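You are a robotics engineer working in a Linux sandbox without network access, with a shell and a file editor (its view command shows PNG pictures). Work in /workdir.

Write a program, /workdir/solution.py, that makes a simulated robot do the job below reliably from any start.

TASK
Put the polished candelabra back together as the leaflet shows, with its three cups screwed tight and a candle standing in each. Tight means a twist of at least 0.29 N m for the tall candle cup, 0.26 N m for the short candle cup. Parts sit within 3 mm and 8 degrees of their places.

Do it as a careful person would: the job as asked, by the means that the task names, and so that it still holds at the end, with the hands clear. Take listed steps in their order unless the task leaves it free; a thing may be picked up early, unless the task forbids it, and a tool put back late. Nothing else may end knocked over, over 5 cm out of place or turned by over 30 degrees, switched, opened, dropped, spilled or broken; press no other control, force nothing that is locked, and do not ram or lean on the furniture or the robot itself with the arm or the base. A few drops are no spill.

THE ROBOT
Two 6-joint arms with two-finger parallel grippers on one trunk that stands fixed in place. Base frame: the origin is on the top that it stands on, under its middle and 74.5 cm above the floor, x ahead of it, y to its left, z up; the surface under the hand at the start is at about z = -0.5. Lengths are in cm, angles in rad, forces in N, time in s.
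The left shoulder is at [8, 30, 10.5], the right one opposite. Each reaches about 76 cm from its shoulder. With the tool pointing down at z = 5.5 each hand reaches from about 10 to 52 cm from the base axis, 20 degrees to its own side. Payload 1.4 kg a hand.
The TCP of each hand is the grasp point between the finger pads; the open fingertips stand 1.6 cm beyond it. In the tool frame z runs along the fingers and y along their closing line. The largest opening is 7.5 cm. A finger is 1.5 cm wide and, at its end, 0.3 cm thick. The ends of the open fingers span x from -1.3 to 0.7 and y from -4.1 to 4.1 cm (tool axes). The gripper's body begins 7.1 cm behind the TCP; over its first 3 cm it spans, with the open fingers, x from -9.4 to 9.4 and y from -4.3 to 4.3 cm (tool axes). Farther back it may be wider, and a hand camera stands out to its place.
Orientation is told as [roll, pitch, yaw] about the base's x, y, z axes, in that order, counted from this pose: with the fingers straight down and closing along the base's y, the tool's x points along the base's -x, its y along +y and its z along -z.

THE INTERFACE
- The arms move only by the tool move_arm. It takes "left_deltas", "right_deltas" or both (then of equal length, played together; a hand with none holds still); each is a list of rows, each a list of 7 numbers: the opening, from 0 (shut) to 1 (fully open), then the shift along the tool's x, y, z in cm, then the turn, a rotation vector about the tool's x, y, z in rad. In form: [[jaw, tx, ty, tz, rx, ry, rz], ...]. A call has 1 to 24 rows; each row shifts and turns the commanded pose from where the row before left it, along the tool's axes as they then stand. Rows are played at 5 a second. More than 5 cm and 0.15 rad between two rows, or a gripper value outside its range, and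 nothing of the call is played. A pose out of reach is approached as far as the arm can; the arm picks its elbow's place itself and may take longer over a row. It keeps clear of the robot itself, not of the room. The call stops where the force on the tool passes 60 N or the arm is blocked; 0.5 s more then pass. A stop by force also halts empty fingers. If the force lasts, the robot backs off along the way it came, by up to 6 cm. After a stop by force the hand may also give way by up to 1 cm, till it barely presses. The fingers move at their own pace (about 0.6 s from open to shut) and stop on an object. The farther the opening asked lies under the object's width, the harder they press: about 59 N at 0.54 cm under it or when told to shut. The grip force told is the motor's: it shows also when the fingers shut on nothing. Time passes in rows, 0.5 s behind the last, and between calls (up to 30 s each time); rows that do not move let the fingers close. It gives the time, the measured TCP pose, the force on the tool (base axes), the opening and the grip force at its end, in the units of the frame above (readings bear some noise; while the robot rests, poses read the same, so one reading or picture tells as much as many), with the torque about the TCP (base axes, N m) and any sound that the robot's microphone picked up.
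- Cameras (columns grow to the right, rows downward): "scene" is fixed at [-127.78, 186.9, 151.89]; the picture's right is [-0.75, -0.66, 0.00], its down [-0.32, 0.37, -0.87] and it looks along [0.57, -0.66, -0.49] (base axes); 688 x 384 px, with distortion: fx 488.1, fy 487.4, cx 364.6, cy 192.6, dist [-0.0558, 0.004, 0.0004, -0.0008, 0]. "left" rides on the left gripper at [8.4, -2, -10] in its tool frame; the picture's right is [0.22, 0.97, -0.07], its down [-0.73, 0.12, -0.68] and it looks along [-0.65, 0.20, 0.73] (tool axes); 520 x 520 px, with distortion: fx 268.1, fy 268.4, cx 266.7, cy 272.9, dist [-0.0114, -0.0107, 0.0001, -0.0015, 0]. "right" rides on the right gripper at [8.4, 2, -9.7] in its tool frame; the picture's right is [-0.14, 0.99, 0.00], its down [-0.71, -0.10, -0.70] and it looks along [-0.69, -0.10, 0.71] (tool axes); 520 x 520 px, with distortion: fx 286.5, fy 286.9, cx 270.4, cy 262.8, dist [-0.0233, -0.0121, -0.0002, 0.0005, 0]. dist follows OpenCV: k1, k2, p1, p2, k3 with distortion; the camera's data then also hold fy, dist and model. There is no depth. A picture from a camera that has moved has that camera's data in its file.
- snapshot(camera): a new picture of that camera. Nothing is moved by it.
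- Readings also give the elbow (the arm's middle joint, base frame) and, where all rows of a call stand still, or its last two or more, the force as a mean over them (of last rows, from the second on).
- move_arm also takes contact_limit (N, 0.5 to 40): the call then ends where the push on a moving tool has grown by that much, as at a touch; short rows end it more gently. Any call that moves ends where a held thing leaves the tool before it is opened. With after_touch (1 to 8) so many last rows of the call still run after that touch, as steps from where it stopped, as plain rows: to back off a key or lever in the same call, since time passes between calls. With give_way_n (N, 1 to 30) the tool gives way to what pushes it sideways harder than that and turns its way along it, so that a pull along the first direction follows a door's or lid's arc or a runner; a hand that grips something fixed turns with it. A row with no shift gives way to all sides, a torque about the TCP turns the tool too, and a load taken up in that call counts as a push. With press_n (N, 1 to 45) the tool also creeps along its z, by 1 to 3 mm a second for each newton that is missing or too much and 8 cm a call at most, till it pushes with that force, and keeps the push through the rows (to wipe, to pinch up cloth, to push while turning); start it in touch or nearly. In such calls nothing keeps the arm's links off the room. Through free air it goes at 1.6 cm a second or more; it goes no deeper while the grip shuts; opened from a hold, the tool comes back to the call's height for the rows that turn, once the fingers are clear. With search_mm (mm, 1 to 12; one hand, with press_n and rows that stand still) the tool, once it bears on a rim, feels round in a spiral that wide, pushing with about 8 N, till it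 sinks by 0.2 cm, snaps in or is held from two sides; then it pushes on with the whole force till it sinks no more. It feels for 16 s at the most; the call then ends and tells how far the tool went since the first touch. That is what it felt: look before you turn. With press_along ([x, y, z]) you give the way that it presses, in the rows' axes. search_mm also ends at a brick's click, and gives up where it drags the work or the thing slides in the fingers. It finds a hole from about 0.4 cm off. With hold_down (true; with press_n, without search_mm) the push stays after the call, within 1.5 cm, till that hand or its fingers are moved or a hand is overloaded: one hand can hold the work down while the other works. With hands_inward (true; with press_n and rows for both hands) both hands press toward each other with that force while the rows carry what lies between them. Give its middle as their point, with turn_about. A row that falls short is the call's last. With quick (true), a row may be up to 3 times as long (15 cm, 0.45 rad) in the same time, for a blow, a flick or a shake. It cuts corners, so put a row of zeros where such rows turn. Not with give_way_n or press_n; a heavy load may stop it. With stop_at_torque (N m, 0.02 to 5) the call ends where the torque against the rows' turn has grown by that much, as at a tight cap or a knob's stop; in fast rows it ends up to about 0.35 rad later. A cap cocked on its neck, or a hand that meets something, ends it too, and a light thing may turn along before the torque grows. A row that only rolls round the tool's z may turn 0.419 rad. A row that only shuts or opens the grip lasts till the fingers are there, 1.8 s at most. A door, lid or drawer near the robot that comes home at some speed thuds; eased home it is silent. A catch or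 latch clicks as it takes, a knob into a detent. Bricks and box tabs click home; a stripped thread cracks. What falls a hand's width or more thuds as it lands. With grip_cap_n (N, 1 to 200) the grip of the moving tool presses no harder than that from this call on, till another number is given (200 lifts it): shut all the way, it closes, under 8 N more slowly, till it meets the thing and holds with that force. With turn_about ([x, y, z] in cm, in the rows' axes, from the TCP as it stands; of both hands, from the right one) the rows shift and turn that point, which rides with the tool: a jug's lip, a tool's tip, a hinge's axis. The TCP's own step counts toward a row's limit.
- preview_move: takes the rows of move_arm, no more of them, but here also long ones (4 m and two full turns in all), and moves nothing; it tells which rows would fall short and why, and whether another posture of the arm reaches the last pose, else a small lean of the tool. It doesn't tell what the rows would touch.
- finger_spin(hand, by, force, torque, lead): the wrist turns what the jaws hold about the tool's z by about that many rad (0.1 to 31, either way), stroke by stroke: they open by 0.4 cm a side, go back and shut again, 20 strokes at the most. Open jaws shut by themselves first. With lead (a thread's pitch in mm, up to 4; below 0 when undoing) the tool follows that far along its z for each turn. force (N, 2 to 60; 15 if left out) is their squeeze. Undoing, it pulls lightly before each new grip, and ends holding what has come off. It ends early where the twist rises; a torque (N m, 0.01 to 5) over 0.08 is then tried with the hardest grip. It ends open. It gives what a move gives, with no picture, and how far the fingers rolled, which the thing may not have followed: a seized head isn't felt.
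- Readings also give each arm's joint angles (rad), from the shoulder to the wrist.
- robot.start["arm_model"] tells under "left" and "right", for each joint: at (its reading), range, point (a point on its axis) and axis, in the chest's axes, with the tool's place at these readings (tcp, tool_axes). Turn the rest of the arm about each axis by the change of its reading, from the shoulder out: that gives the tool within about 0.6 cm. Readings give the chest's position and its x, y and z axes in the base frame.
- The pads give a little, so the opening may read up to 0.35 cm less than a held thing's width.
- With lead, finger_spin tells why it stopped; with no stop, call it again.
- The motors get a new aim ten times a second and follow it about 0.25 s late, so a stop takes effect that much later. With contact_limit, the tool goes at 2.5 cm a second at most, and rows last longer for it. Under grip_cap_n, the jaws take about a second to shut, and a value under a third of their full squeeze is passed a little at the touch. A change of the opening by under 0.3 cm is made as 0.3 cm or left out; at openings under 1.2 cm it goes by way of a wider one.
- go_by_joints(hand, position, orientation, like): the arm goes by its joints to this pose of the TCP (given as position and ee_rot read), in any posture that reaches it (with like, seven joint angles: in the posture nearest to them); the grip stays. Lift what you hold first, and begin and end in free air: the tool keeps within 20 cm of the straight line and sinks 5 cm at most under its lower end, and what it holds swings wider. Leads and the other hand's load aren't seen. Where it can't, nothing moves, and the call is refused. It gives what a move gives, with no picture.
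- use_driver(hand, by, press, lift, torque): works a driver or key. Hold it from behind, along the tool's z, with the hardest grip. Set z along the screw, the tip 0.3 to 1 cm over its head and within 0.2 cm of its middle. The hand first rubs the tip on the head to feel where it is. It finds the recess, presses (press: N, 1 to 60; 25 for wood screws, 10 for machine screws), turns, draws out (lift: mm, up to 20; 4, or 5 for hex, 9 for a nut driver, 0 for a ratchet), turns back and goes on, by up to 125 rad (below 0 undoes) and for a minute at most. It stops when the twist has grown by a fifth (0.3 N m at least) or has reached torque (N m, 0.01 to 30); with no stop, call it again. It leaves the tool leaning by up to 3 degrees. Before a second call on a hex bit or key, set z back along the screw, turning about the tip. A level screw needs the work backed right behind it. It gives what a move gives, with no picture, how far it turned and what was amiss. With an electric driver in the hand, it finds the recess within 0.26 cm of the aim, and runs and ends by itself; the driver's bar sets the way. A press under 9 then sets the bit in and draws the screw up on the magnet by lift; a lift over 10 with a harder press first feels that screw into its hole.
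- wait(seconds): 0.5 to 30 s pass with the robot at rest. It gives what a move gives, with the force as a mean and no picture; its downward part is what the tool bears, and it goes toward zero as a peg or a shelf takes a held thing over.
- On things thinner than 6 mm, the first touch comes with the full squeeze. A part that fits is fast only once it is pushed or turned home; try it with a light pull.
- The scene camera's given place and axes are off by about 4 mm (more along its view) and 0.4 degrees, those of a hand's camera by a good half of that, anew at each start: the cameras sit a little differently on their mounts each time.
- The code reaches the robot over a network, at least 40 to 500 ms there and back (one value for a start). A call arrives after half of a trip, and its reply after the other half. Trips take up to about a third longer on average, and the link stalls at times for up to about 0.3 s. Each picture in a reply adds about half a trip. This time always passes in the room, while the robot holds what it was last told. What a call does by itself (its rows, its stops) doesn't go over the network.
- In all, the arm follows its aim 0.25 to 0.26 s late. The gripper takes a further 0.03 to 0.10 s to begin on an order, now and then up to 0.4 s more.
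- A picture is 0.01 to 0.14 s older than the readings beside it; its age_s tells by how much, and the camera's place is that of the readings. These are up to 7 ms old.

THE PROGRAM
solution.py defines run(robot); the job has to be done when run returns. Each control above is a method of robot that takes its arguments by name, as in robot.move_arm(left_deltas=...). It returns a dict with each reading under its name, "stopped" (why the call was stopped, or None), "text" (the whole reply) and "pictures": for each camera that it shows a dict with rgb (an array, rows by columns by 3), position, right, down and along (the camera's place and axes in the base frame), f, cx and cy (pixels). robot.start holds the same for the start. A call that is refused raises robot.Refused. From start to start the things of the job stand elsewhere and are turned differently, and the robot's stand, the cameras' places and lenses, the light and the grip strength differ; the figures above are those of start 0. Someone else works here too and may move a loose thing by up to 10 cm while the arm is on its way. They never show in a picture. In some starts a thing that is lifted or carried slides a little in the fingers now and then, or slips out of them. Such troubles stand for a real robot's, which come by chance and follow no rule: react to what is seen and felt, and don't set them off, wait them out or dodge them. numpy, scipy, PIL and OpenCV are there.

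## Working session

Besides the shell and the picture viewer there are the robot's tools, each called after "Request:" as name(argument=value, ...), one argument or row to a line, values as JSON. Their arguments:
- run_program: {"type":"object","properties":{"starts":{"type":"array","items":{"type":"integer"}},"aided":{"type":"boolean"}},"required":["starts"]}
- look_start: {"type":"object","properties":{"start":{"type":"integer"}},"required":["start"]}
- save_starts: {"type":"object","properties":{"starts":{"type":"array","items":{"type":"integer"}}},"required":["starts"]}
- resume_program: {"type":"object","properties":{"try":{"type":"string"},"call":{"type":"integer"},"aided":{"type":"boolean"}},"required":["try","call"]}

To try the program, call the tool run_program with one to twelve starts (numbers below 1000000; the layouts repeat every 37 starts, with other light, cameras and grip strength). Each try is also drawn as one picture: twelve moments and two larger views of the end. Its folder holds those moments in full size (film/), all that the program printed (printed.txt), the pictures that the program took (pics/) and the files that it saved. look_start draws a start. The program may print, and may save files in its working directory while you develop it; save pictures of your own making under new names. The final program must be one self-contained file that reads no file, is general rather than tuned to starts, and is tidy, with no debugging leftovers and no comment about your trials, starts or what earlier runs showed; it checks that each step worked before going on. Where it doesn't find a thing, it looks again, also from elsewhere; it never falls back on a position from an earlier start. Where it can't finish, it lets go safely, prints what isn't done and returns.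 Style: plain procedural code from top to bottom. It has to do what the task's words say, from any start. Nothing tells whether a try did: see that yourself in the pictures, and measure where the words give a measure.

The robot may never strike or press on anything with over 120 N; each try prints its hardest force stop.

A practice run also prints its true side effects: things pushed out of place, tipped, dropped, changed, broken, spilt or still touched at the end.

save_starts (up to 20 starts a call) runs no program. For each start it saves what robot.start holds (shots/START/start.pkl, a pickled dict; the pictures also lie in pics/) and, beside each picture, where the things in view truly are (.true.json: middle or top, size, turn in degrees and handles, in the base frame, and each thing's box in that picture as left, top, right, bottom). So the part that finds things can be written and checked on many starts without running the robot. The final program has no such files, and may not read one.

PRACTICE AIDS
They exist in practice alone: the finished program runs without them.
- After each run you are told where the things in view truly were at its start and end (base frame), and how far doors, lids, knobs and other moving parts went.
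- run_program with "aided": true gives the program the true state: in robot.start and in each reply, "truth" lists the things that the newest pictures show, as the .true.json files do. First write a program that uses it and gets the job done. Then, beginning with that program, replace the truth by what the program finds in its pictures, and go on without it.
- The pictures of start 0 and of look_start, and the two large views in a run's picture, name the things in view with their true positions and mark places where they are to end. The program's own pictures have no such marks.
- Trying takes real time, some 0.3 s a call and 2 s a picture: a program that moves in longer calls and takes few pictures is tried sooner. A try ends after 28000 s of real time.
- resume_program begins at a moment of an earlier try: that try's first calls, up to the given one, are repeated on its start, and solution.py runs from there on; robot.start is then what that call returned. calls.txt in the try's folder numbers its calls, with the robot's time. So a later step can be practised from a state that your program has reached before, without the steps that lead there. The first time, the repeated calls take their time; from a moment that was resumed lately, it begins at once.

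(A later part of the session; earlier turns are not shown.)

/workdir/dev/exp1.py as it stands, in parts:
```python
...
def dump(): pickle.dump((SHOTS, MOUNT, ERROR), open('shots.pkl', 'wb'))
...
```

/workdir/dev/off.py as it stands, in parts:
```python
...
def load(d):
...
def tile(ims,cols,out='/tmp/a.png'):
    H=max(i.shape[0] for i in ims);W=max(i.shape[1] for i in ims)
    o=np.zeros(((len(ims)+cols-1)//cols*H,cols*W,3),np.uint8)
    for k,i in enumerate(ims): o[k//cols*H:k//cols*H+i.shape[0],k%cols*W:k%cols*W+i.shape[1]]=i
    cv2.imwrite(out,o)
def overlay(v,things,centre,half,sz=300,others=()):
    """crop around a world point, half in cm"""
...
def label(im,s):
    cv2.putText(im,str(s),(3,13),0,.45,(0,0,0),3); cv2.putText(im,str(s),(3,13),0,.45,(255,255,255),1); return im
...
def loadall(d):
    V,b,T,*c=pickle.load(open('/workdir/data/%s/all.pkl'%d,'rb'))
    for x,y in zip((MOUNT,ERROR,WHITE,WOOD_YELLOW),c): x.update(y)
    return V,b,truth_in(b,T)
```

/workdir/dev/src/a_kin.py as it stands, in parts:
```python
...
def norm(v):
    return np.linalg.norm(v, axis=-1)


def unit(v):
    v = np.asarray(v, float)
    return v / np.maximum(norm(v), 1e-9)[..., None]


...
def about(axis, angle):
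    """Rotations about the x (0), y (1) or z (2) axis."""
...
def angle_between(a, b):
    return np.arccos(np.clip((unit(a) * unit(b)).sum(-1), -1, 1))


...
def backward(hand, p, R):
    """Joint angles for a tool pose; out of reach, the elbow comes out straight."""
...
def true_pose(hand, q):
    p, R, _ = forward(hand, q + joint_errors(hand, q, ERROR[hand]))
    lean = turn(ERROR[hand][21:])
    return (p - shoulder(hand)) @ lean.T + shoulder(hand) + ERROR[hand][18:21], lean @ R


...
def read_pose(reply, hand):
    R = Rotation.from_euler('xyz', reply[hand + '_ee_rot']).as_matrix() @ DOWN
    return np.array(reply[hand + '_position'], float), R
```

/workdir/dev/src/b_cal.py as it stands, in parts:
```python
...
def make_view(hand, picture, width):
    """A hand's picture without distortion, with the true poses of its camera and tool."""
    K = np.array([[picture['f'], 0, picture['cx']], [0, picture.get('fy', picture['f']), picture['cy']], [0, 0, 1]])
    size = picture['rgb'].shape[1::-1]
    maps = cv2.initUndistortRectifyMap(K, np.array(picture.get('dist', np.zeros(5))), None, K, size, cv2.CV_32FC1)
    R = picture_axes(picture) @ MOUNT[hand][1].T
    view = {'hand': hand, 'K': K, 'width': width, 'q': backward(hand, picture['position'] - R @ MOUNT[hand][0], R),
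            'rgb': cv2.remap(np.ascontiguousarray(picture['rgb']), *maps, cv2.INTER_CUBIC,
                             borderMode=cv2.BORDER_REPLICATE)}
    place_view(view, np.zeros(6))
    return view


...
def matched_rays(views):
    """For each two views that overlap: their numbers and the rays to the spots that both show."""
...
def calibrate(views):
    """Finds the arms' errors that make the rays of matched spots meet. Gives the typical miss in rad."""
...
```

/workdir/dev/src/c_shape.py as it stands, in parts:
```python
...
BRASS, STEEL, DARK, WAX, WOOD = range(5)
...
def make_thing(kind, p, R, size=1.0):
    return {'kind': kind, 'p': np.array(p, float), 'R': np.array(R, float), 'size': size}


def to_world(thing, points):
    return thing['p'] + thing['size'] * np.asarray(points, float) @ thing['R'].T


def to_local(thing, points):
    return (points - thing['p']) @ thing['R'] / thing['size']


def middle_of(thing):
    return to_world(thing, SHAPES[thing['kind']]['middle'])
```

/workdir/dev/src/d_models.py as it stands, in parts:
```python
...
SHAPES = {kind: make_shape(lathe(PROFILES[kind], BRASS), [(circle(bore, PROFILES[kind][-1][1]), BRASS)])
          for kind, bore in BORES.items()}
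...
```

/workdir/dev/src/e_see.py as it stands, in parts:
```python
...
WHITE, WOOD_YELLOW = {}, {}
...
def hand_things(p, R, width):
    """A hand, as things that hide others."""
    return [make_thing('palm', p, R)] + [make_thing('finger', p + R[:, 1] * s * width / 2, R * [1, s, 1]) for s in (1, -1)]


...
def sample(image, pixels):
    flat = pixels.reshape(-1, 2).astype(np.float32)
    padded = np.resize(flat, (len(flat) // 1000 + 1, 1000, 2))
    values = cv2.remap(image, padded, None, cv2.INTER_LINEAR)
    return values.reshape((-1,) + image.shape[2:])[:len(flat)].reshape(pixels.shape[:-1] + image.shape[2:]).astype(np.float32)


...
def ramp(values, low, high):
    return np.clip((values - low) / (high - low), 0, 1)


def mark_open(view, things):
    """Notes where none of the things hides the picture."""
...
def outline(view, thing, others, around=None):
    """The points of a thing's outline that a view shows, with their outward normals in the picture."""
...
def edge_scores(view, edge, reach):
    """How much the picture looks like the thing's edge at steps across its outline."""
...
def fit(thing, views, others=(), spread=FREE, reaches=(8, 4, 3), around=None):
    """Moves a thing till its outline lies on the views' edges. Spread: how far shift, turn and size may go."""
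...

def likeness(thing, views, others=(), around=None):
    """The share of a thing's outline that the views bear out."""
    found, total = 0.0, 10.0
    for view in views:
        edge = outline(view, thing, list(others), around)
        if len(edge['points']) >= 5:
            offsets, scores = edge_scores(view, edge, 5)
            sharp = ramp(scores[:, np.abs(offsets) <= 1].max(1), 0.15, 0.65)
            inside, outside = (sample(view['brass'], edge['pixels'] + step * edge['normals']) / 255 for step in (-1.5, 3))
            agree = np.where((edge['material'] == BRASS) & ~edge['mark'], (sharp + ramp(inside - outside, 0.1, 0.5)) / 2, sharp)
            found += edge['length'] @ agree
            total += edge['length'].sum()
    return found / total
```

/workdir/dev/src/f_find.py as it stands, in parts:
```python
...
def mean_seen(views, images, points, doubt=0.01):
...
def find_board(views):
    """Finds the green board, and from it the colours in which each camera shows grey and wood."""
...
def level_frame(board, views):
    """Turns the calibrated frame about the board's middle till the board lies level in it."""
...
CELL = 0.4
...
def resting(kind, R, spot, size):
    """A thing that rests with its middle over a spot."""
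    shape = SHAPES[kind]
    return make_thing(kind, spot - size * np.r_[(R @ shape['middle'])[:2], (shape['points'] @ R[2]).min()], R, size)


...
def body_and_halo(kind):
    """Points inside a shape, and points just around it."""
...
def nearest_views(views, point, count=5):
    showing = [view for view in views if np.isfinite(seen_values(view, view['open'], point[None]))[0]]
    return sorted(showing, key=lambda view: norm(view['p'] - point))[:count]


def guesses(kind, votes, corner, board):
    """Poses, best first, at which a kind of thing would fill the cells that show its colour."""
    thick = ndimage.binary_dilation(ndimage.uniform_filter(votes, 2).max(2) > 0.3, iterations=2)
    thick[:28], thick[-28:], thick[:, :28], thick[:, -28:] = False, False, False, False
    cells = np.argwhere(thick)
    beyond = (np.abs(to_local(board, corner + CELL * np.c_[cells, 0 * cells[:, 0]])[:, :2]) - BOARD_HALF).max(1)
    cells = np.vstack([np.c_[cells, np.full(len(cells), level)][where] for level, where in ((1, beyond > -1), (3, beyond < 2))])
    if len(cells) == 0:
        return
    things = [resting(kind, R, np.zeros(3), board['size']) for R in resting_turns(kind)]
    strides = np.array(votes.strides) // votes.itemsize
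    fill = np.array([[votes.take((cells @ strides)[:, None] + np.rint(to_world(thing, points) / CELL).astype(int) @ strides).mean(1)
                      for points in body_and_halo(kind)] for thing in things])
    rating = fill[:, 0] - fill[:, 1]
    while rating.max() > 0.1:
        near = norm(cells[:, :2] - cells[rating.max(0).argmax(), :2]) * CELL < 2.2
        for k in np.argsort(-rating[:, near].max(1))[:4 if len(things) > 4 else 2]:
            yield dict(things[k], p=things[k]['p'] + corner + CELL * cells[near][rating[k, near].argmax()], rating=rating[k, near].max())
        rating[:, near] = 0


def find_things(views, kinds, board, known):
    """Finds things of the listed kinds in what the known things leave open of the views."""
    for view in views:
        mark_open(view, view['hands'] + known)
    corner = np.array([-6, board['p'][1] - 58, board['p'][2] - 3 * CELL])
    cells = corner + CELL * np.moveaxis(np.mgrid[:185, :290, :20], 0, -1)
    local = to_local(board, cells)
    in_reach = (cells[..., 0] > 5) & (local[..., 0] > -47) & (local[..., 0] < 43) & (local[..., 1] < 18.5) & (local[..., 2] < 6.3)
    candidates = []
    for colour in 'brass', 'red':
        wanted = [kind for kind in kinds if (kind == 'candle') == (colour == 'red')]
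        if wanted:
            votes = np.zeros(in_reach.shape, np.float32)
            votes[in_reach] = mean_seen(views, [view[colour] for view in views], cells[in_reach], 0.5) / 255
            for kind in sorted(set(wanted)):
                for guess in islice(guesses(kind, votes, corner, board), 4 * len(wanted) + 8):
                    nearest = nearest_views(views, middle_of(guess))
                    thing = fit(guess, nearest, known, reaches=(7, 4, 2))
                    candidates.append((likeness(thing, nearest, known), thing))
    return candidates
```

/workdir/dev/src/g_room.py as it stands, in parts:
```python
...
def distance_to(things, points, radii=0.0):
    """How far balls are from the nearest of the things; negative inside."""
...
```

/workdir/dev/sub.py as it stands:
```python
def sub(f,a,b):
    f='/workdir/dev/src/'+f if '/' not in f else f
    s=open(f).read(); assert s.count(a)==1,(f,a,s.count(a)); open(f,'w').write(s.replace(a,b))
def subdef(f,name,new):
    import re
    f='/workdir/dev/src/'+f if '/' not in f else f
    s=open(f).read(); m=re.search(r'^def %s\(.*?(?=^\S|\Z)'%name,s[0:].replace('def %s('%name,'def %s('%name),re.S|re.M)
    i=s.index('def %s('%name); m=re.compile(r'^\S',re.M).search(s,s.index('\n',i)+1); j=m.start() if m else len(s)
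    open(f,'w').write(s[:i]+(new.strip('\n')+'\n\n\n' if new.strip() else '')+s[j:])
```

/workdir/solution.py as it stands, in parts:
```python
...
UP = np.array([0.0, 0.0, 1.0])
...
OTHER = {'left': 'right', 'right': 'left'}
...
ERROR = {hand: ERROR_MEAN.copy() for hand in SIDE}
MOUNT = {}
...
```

```bash
cd /workdir/dev; cat > /tmp/e.py <<'E'
exec(open('/workdir/dev/sub.py').read())
subdef('e_see.py','likeness','''
def likeness(thing, views, others=()):
    """The share of a thing's outer outline that the views bear out."""
    found, total = 0.0, 10.0
    for view in views:
        edge = outline(view, thing, list(others))
        if len(edge['points']) >= 5:
            offsets, scores = edge_scores(view, edge, 5)
            sharp = ramp(scores[:, np.abs(offsets) <= 1].max(1), 0.15, 0.65)
            inside, outside = (sample(view['brass'], edge['pixels'] + step * edge['normals']) / 255 for step in (-1.5, 3))
            agree = np.where(edge['material'] == BRASS, (sharp + ramp(inside - outside, 0.1, 0.5)) / 2, sharp)
            length = edge['length'] * ~edge['mark']
            found += length @ agree
            total += length.sum()
    return found / total
''')
sub('f_find.py',"for k in np.argsort(-rating[:, near].max(1))[:4 if len(things) > 4 else 2]:","best = np.argsort(-rating[:, near].max(1))[:3]\n        for k in {0, *best, np.argmin([thing['R'][:2, 2] @ things[best[0]]['R'][:2, 2] for thing in things])}:")
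E
python3 /tmp/e.py; export OMP_NUM_THREADS=1; (python3 /tmp/t3.py 0 1 2 3 4 5 > /tmp/o1 & python3 /tmp/t3.py 6 7 8 9 10 11 > /tmp/o2; wait); cat /tmp/o1 /tmp/o2 | grep -v '^  '
```

```text
0 ar0 0.82/0.59ar3 pa0 0.80/0.89pa170!! pa0 0.79/0.88pa172!! sh87 0.91/0.56sh91 sh87 0.96/0.72sh112 st0 0.69/0.59st179 ta0 0.74/0.60st17 far 0.50 
1 ar0 0.87/0.56sh99 pa0 0.87/0.92pa170!! pa0 0.81/0.94pa169!! sh78 0.95/0.84sh111 sh78 0.90/0.82sh117 st0 0.91/0.70st178 ta0 0.94/0.68pa172 far 0.64 
2 ar0 0.81/0.55pa23 pa0 0.78/0.87pa173!! pa0 0.90/0.95pa171!! sh78 0.90/0.57sh8 sh78 0.88/0.60sh3 st0 0.97/0.67st179 ta0 0.92/0.49ta60 far 0.49 
3 ar0 0.82/0.57sh160 pa0 0.89/0.97pa174!! pa0 0.83/0.91pa171!! sh76 0.94/0.51sh96 sh87 0.96/0.82sh153 st0 0.92/0.78st179 ta0 0.94/0.66st15 far 0.50 
4 ar0 0.62/0.46pa141 pa0 0.74/0.79pa168!! pa0 0.81/0.80pa169!! sh78 0.93/0.73sh7 sh78 0.92/0.82sh108 st96 0.75/0.83st83!! ta0 0.95/0.72pa167 far 0.52 
5 ar0 0.62/0.51pa141 pa0 0.71/0.77pa167!! pa0 0.75/0.81pa168!! sh78 0.74/0.47sh83 sh69 0.82/0.71sh107 st0 0.90/0.71st178 ta0 0.66/0.77ta177!! far 0.47 
6 ar0 0.80/0.48sh79 pa0 0.84/0.87pa169!! pa0 0.66/0.86pa167!! sh78 0.81/0.57pa155 sh78 0.90/0.50sh165 st0 0.84/0.73sh177 ta0 0.98/0.73pa163 far 0.53 
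7 ar0 0.86/0.46pa26 pa0 0.87/0.95pa172!! pa0 0.82/0.92pa173!! sh78 0.93/0.55pa150 sh78 0.91/0.84sh111 st0 0.92/0.65sh9 ta67 0.79/0.55st108 far 0.53 
8 ar0 0.86/0.56sh97 pa0 0.91/0.95pa173!! pa0 0.79/0.94pa172!! sh70 0.90/0.88sh86!! sh78 0.88/0.63sh8 st0 0.81/0.70st178 ta0 0.91/0.51ta130 far 0.65 
9 ar0 0.86/0.57pa25 pa0 0.83/0.91pa170!! pa0 0.91/0.98pa173!! sh78 0.90/0.43pa161 sh78 0.92/0.56sh11 st0 0.89/0.61st173 ta0 0.95/0.84ta175 far 0.60 
10 ar0 0.88/0.35pa25 pa0 0.85/0.90pa171!! pa0 0.81/0.91pa171!! sh87 0.88/0.49sh173 sh87 0.91/0.72sh170 st0 0.95/0.70st179 ta0 0.94/0.66pa4 far 0.62 
11 ar0 0.84/0.47pa149 pa0 0.71/0.77pa170!! pa0 0.74/0.92pa168!! sh87 0.00/0.76sh155!! sh87 0.31/0.66sh160!! st0 0.95/0.69st179 ta108 0.90/0.53pa166 far 0.49 
```

```bash
cd /workdir; cat > /tmp/v1.py <<'E'
exec(open('/workdir/dev/off.py').read())
ims=[]
for d in ['c0','c4','c8','1','9']:
    V,b,T=loadall(d)
    for t in T:
        if t['kind']=='pan':
            th=resting('pan',np.eye(3),np.r_[t['c'][:2],b['p'][2]],b['size'])
            W=[v for v in nearest_views(V,t['c'],9)]
            th=fit(th,W[:5],[b],[1,1,.05,1e-4,1e-4,1e-4,1e-4])
            W=sorted(W,key=lambda v:norm(v['p']-t['c'])*(0.3+unit(v['p']-t['c'])[2]))
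            v=W[0]; print(d,norm(v['p']-t['c']),unit(v['p']-t['c'])[2])
            ims+=[label(overlay(v,[],middle_of(th),3.2,300),d),overlay(v,[th],middle_of(th),3.2,300)]
tile(ims,4)
E
OMP_NUM_THREADS=1 python3 /tmp/v1.py
```

```text
c0 8.018752922839468 0.5311989692663599
c0 16.27352875223747 0.34769549325227733
c4 9.500878140218529 0.4098106258592141
c4 18.287026846122735 0.21351535297344168
c8 9.82390226460596 0.5254567105532255
c8 22.30962467942904 0.25671285838320385
1 38.02795556628339 0.6841988916149223
1 39.14428526018333 0.6701719141255557
9 39.199930793468404 0.6519565764456585
9 37.080105801823976 0.7389635339899735
```

View /tmp/a.png

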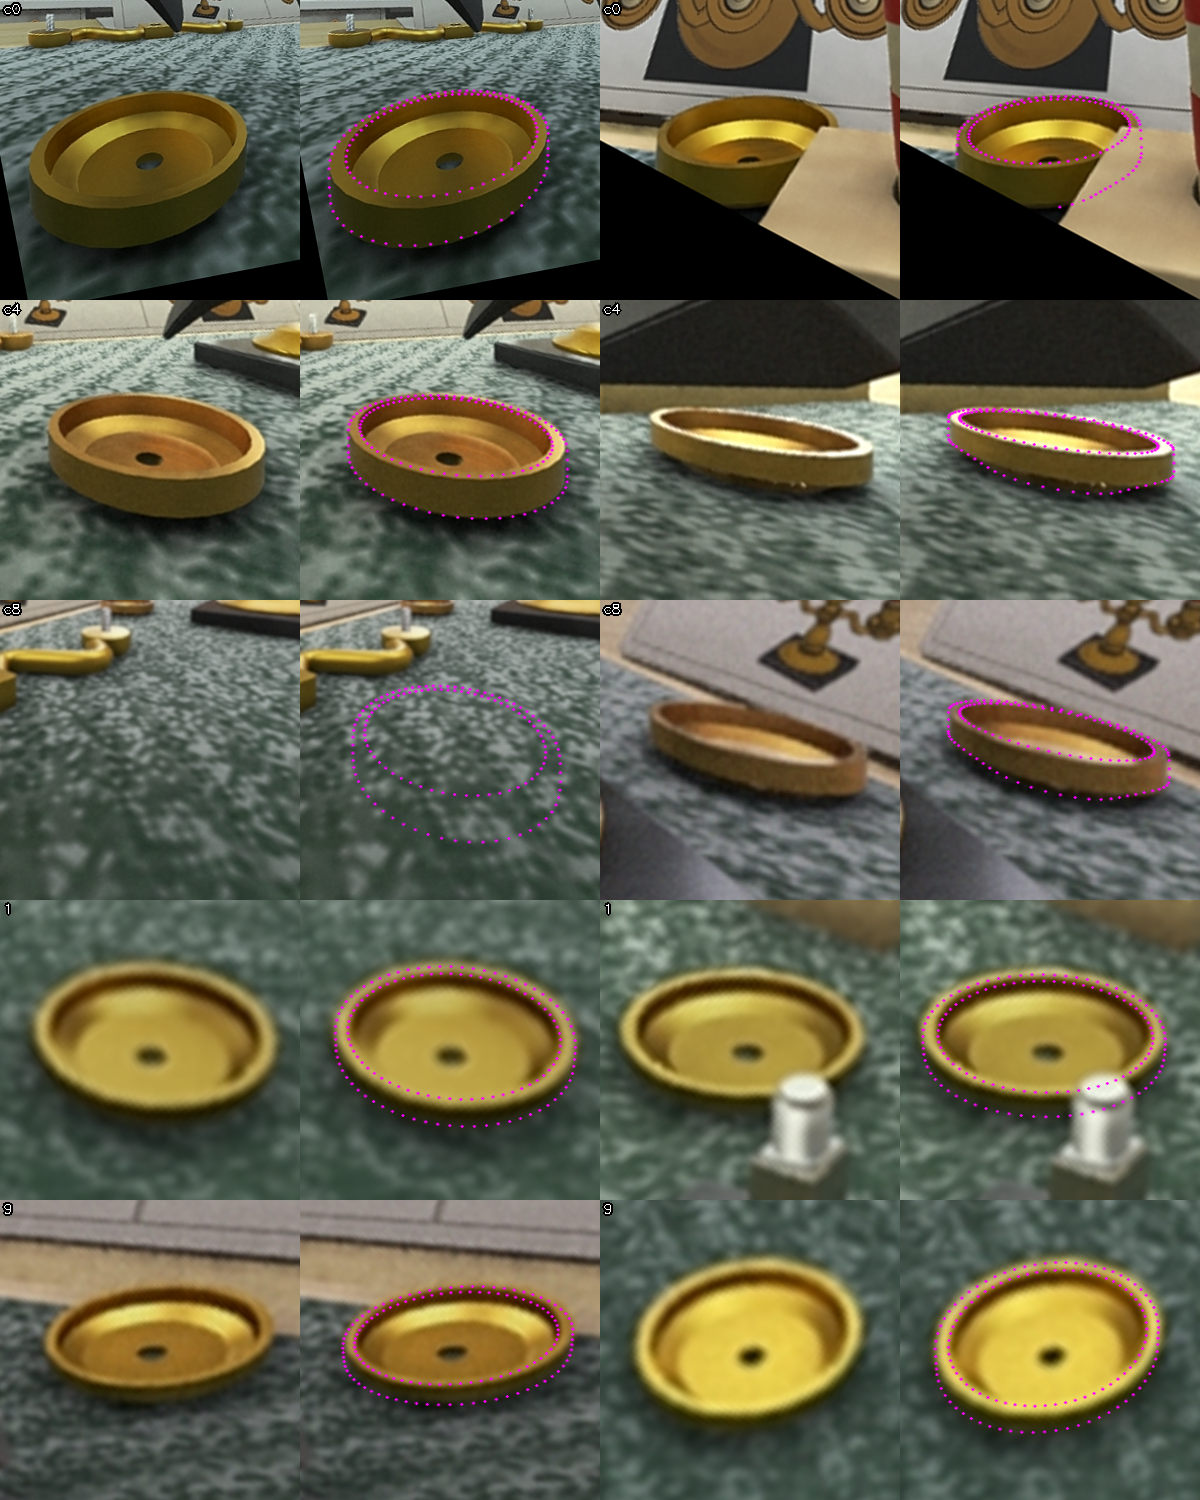

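```bash
cd /workdir/dev; cat > /tmp/e.py <<'E'
exec(open('/workdir/dev/sub.py').read())
subdef('f_find.py','find_things','''
def judged(guess, views, others):
    """A guess fitted to the views, with a rating that counts against unlikely ways to rest."""
    nearest = nearest_views(views, middle_of(guess))
    lean = 0.4 if abs(guess['R'][2, 2]) < 0.9 else 0.015
    thing = fit(guess, nearest, others, [1, 1, 0.3, lean, lean, 0.4, 1e-4], (7, 4, 2))
    return likeness(thing, nearest, others) - 0.15 * (thing['R'][2, 2] < -0.6), thing


def overlap(a, b):
    return distance_to([a], to_world(b, body_and_halo(b['kind'])[0])).min() < -0.15


def find_things(views, kinds, board, known):
    """Finds things of the listed kinds in what the known things leave open of the views."""
    for view in views:
        mark_open(view, view['hands'] + known)
    corner = np.array([-6, board['p'][1] - 58, board['p'][2] - 3 * CELL])
    cells = corner + CELL * np.moveaxis(np.mgrid[:185, :290, :20], 0, -1)
    local = to_local(board, cells)
    in_reach = (cells[..., 0] > 5) & (local[..., 0] > -47) & (local[..., 0] < 43) & (local[..., 1] < 18.5) & (local[..., 2] < 6.3)
    candidates = []
    for colour in 'brass', 'red':
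        wanted = [kind for kind in kinds if (kind == 'candle') == (colour == 'red')]
        if wanted:
            votes = np.zeros(in_reach.shape, np.float32)
            votes[in_reach] = mean_seen(views, [view[colour] for view in views], cells[in_reach], 0.5) / 255
            candidates += [judged(guess, views, known) for kind in sorted(set(wanted))
                           for guess in islice(guesses(kind, votes, corner, board), 5 * len(wanted) + 10)]
    found, missing = [], list(kinds)
    for rating, thing in sorted(candidates, key=lambda candidate: -candidate[0] - 0.2 * (candidate[1]['kind'] == 'arm')):
        if rating > 0.45 and thing['kind'] in missing and not any(overlap(thing, other) or overlap(other, thing) for other in found):
            found.append(dict(thing, rating=rating))
            missing.remove(thing['kind'])
    return found
''')
sub('f_find.py',", rating=rating[k, near].max())",")")
E
python3 /tmp/e.py; cat > /tmp/t4.py <<'E'
exec(open('/workdir/dev/off.py').read())
KINDS=['stem','arm','tall cup','pan','pan','short cup','short cup']
ims=[]
for d in sys.argv[2:]:
    V,b,T=loadall(d); t0=time.process_time()
    known=[b,dict(b,kind='foot')]+[make_thing('candle',to_world(b,[x,9.45,0]),b['R'],b['size']) for x in (19.05,24.3,29.55)]
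    C=find_things(V,KINDS,b,known); o=[]
    for t in sorted(T,key=lambda t:t['kind']):
        if t['kind'] in KINDS:
            c=min([c for c in C if c['kind']==t['kind']],key=lambda c:norm(middle_of(c)-t['c']),default=None)
            e,l=(norm(middle_of(c)-t['c']),np.degrees(angle_between(c['R'][:,2],UP))-t['tilt']) if c else (99,0)
            bad=e>.5 or abs(l)>9
            o.append('%s%d %.2f %.1f %d%s'%(t['kind'][:2],t['tilt'],c['rating'] if c else 0,e,l,' !!' if bad else ''))
            if bad: ims+=[label(overlay(v,C,t['c'],4,240),d+t['kind']) for v in (nearest_views(V,t['c'])*5)[:5]]
    print(d,' | '.join(o),'%.0fs'%(time.process_time()-t0),flush=True)
if ims: tile(ims,5,sys.argv[1])
E
export OMP_NUM_THREADS=1; rm -f /tmp/a.png /tmp/b.png; (python3 /tmp/t4.py /tmp/a.png 0 1 2 4 5 11 > /tmp/o1 & python3 /tmp/t4.py /tmp/b.png 6 7 8 9 10 3 > /tmp/o2; wait); cat /tmp/o1 /tmp/o2; ls /tmp/a.png /tmp/b.png
```

```text
0 ar0 0.82 0.2 1 | pa0 0.80 0.1 0 | pa0 0.79 0.2 1 | sh87 0.91 0.2 0 | sh87 0.96 0.2 0 | st0 0.69 0.1 0 | ta0 0.75 0.1 0 10s
1 ar0 0.87 0.3 0 | pa0 0.88 0.1 0 | pa0 0.81 0.3 0 | sh78 0.95 0.1 0 | sh78 0.90 0.2 -2 | st0 0.91 0.1 0 | ta0 0.94 0.2 0 10s
2 ar0 0.81 0.2 0 | pa0 0.77 0.1 0 | pa0 0.90 0.1 0 | sh78 0.90 0.3 -1 | sh78 0.88 0.1 -1 | st0 0.98 0.1 0 | ta0 0.92 0.2 0 10s
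4 ar0 0.61 0.1 0 | pa0 0.73 0.3 0 | pa0 0.80 0.2 0 | sh78 0.93 0.1 0 | sh78 0.92 0.2 0 | st96 0.83 0.2 -12 !! | ta0 0.95 0.1 0 10s
5 ar0 0.62 0.1 1 | pa0 0.66 0.3 0 | pa0 0.76 0.3 0 | sh78 0.74 0.1 0 | sh69 0.82 0.2 0 | st0 0.89 0.1 1 | ta0 0.66 0.1 0 10s
11 ar0 0.84 0.7 0 !! | pa0 0.68 0.5 0 | pa0 0.73 0.5 0 !! | sh87 0.67 1.1 15 !! | sh87 0.52 1.4 9 !! | st0 0.95 0.5 0 !! | ta108 0.90 0.5 0 10s
6 ar0 0.80 0.3 0 | pa0 0.80 0.3 0 | pa0 0.65 0.4 0 | sh78 0.81 0.2 1 | sh78 0.90 0.2 0 | st0 0.84 0.3 0 | ta0 0.99 0.1 0 11s
7 ar0 0.86 0.2 0 | pa0 0.88 0.1 0 | pa0 0.84 0.1 1 | sh78 0.92 0.0 0 | sh78 0.91 0.2 0 | st0 0.92 0.3 0 | ta67 0.79 0.2 0 10s
8 ar0 0.86 0.3 0 | pa0 0.92 0.3 0 | pa0 0.80 0.3 0 | sh70 0.90 0.2 1 | sh78 0.88 0.1 0 | st0 0.81 0.2 0 | ta0 0.91 0.2 0 10s
9 ar0 0.86 0.2 0 | pa0 0.83 0.1 1 | pa0 0.92 0.1 0 | sh78 0.90 0.0 0 | sh78 0.92 0.1 -1 | st0 0.90 0.1 0 | ta0 0.96 0.1 0 10s
10 ar0 0.88 0.3 0 | pa0 0.86 0.2 0 | pa0 0.82 0.1 0 | sh87 0.88 0.1 0 | sh87 0.91 0.3 0 | st0 0.96 0.1 0 | ta0 0.94 0.1 0 10s
3 ar0 0.82 0.2 1 | pa0 0.92 0.0 0 | pa0 0.82 0.2 0 | sh76 0.95 0.2 -1 | sh87 0.96 0.2 0 | st0 0.92 0.1 0 | ta0 0.94 0.3 0 10s
/tmp/a.pngls: cannot access '/tmp/b.png': No such file or directory
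```

View /tmp/a.png

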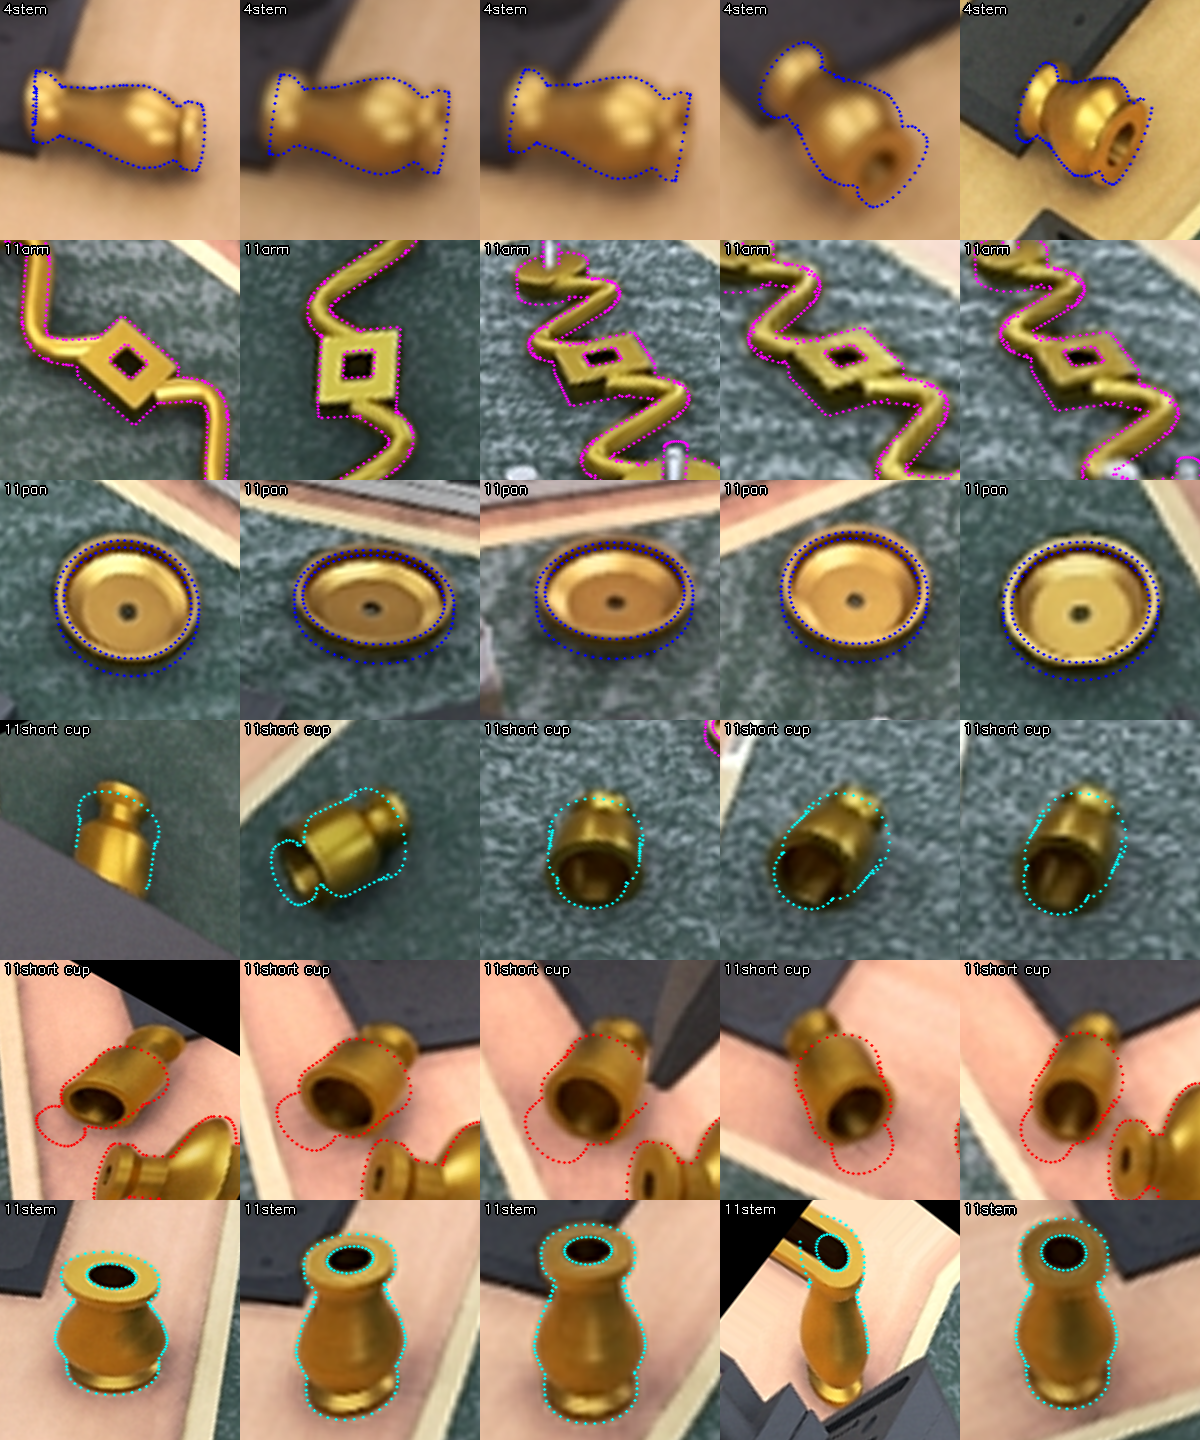

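```bash
cd /workdir/dev; cat > /tmp/e.py <<'E'
exec(open('/workdir/dev/sub.py').read())
sub('b_cal.py','''    K = np.array([[picture['f'], 0, picture['cx']], [0, picture.get('fy', picture['f']), picture['cy']], [0, 0, 1]])
    size = picture['rgb'].shape[1::-1]
    maps = cv2.initUndistortRectifyMap(K, np.array(picture.get('dist', np.zeros(5))), None, K, size, cv2.CV_32FC1)
''','''    lens = np.array([[picture['f'], 0, picture['cx']], [0, picture.get('fy', picture['f']), picture['cy']], [0, 0, 1]])
    distortion, size = np.array(picture.get('dist', np.zeros(5)), float), picture['rgb'].shape[1::-1]
    K = cv2.getOptimalNewCameraMatrix(lens, distortion, size, 0)[0]
    maps = cv2.initUndistortRectifyMap(lens, distortion, None, K, size, cv2.CV_32FC1)
''')
sub('f_find.py','''            found.append(dict(thing, rating=rating))
''','''            found.append(either_way_round(thing, views, known + found))
''')
sub('f_find.py','''def overlap(''','''def either_way_round(thing, views, others):
    """A thing, or if it lies and fits better so, the same turned end for end."""
    if abs(thing['R'][2, 2]) > 0.9:
        return thing
    R = about(2, np.pi) @ thing['R']
    p = middle_of(thing) - thing['size'] * R @ SHAPES[thing['kind']]['middle']
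    tries = [thing] + [dict(thing, p=p + shift * R[:, 2], R=R) for shift in (-1, 0, 1)]
    return max((judged(guess, views, others) for guess in tries), key=lambda pair: pair[0])[1]


def overlap(''')
E
python3 /tmp/e.py; cat > /tmp/mkall.py <<'E'
exec(open('/workdir/dev/off.py').read())
for d in sys.argv[1:]:
    V,T=load('/workdir/data/'+d); t0=time.process_time(); V=V[:16]
    m=calibrate(V); P=matched_rays(V)
    for v in V:
        s=v['s']; o=OTHER[s['h']]; v['hands']=hand_things(*v['tool'],v['width'])+hand_things(*true_pose(o,backward(o,*read_pose(s['r'],o))),7.5); del v['s']
    b=find_board(V); lean=np.degrees(b['R'][:2,2]); level_frame(b,V)
    print(d,'miss %.2f'%(m*250),len(P),sum(len(p[2]) for p in P),lean,'%.3f'%b['size'],[t['size'][0]/19.68 for t in T if 'arm' in t['name']][:1],'play',np.degrees(np.abs([v['play'] for v in V]).max(0)),'%.0fs'%(time.process_time()-t0))
    print('    ',[sum(len(p[2]) for p in P if k in p[:2]) for k in range(16)])
    pickle.dump((V,b,T,MOUNT,ERROR,WHITE,WOOD_YELLOW),open('/workdir/data/%s/all.pkl'%d,'wb'))
E
export OMP_NUM_THREADS=1; (python3 /tmp/mkall.py 0 1 2 4 5 11 > /tmp/o1 & python3 /tmp/mkall.py 6 7 8 9 10 3 > /tmp/o2; wait); cat /tmp/o1 /tmp/o2; sed -i "s/c\['rating'\] if c else 0/likeness(c,nearest_views(V,t['c']),known) if c else 0/" /tmp/t4.py; python3 /tmp/t4.py /tmp/a.png 11
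```

```text
0 miss 0.10 45 3018 [ 1.02 -0.01] 0.989 [0.9857723577235772] play [0.09 0.02 0.02 0.12 0.11 0.12] 16s
     [50, 94, 561, 464, 480, 462, 714, 51, 77, 317, 520, 536, 490, 516, 687, 17]
1 miss 0.12 50 3539 [ 1.53 -0.07] 1.023 [1.016260162601626] play [0.12 0.02 0.02 0.07 0.11 0.14] 19s
     [47, 125, 786, 506, 525, 530, 956, 75, 158, 251, 704, 537, 489, 531, 787, 71]
2 miss 0.13 51 2794 [1.23 0.1 ] 1.041 [1.0315040650406504] play [0.11 0.03 0.02 0.1  0.11 0.15] 18s
     [131, 76, 383, 340, 359, 383, 605, 99, 191, 254, 424, 448, 598, 641, 584, 72]
4 miss 0.13 40 3136 [1.06 0.22] 0.983 [0.9806910569105691] play [0.11 0.02 0.03 0.1  0.14 0.1 ] 18s
     [196, 54, 555, 278, 378, 430, 805, 225, 106, 18, 492, 575, 580, 638, 927, 15]
5 miss 0.12 45 3375 [1.22 0.14] 0.999 [1.0010162601626016] play [0.12 0.02 0.02 0.08 0.14 0.16] 16s
     [24, 228, 590, 586, 400, 399, 756, 0, 207, 56, 745, 550, 472, 575, 1071, 91]
11 miss 0.11 42 2720 [1.05 0.15] 1.035 [1.0315040650406504] play [0.1  0.03 0.02 0.08 0.08 0.15] 16s
     [0, 61, 573, 655, 645, 724, 777, 15, 76, 195, 297, 375, 344, 307, 381, 15]
6 miss 0.13 50 3281 [0.77 0.12] 1.026 [1.0264227642276422] play [0.12 0.03 0.02 0.14 0.11 0.16] 20s
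     [36, 43, 549, 483, 376, 454, 969, 37, 117, 243, 759, 560, 387, 575, 887, 87]
7 miss 0.11 43 2906 [ 0.95 -0.05] 1.033 [1.0315040650406504] play [0.14 0.02 0.02 0.08 0.13 0.18] 17s
     [45, 154, 626, 440, 538, 494, 775, 0, 62, 162, 456, 508, 428, 479, 645, 0]
8 miss 0.13 48 2788 [1.13 0.09] 1.011 [1.0060975609756098] play [0.11 0.03 0.03 0.1  0.11 0.1 ] 20s
     [31, 156, 633, 425, 430, 487, 793, 0, 139, 152, 614, 395, 322, 371, 556, 72]
9 miss 0.13 43 2635 [1.15 0.03] 0.969 [0.9654471544715447] play [0.08 0.02 0.02 0.11 0.1  0.09] 22s
     [36, 70, 578, 529, 482, 545, 763, 90, 54, 107, 476, 315, 248, 271, 647, 59]
10 miss 0.13 46 2759 [ 0.78 -0.17] 1.002 [1.0010162601626016] play [0.12 0.02 0.02 0.08 0.1  0.08] 18s
     [33, 40, 576, 454, 343, 321, 772, 80, 58, 211, 626, 481, 328, 436, 710, 49]
3 miss 0.13 41 2405 [ 1.74 -0.12] 1.022 [1.0213414634146343] play [0.1  0.03 0.03 0.08 0.09 0.08] 18s
     [61, 258, 567, 441, 448, 497, 635, 0, 42, 233, 364, 233, 300, 318, 413, 0]
11 ar0 0.85 0.3 0 | pa0 0.74 0.3 0 | pa0 0.74 0.4 0 | sh87 0.94 0.1 -3 | sh87 0.93 0.2 0 | st0 0.97 0.1 0 | ta108 0.89 0.1 0 10s
```

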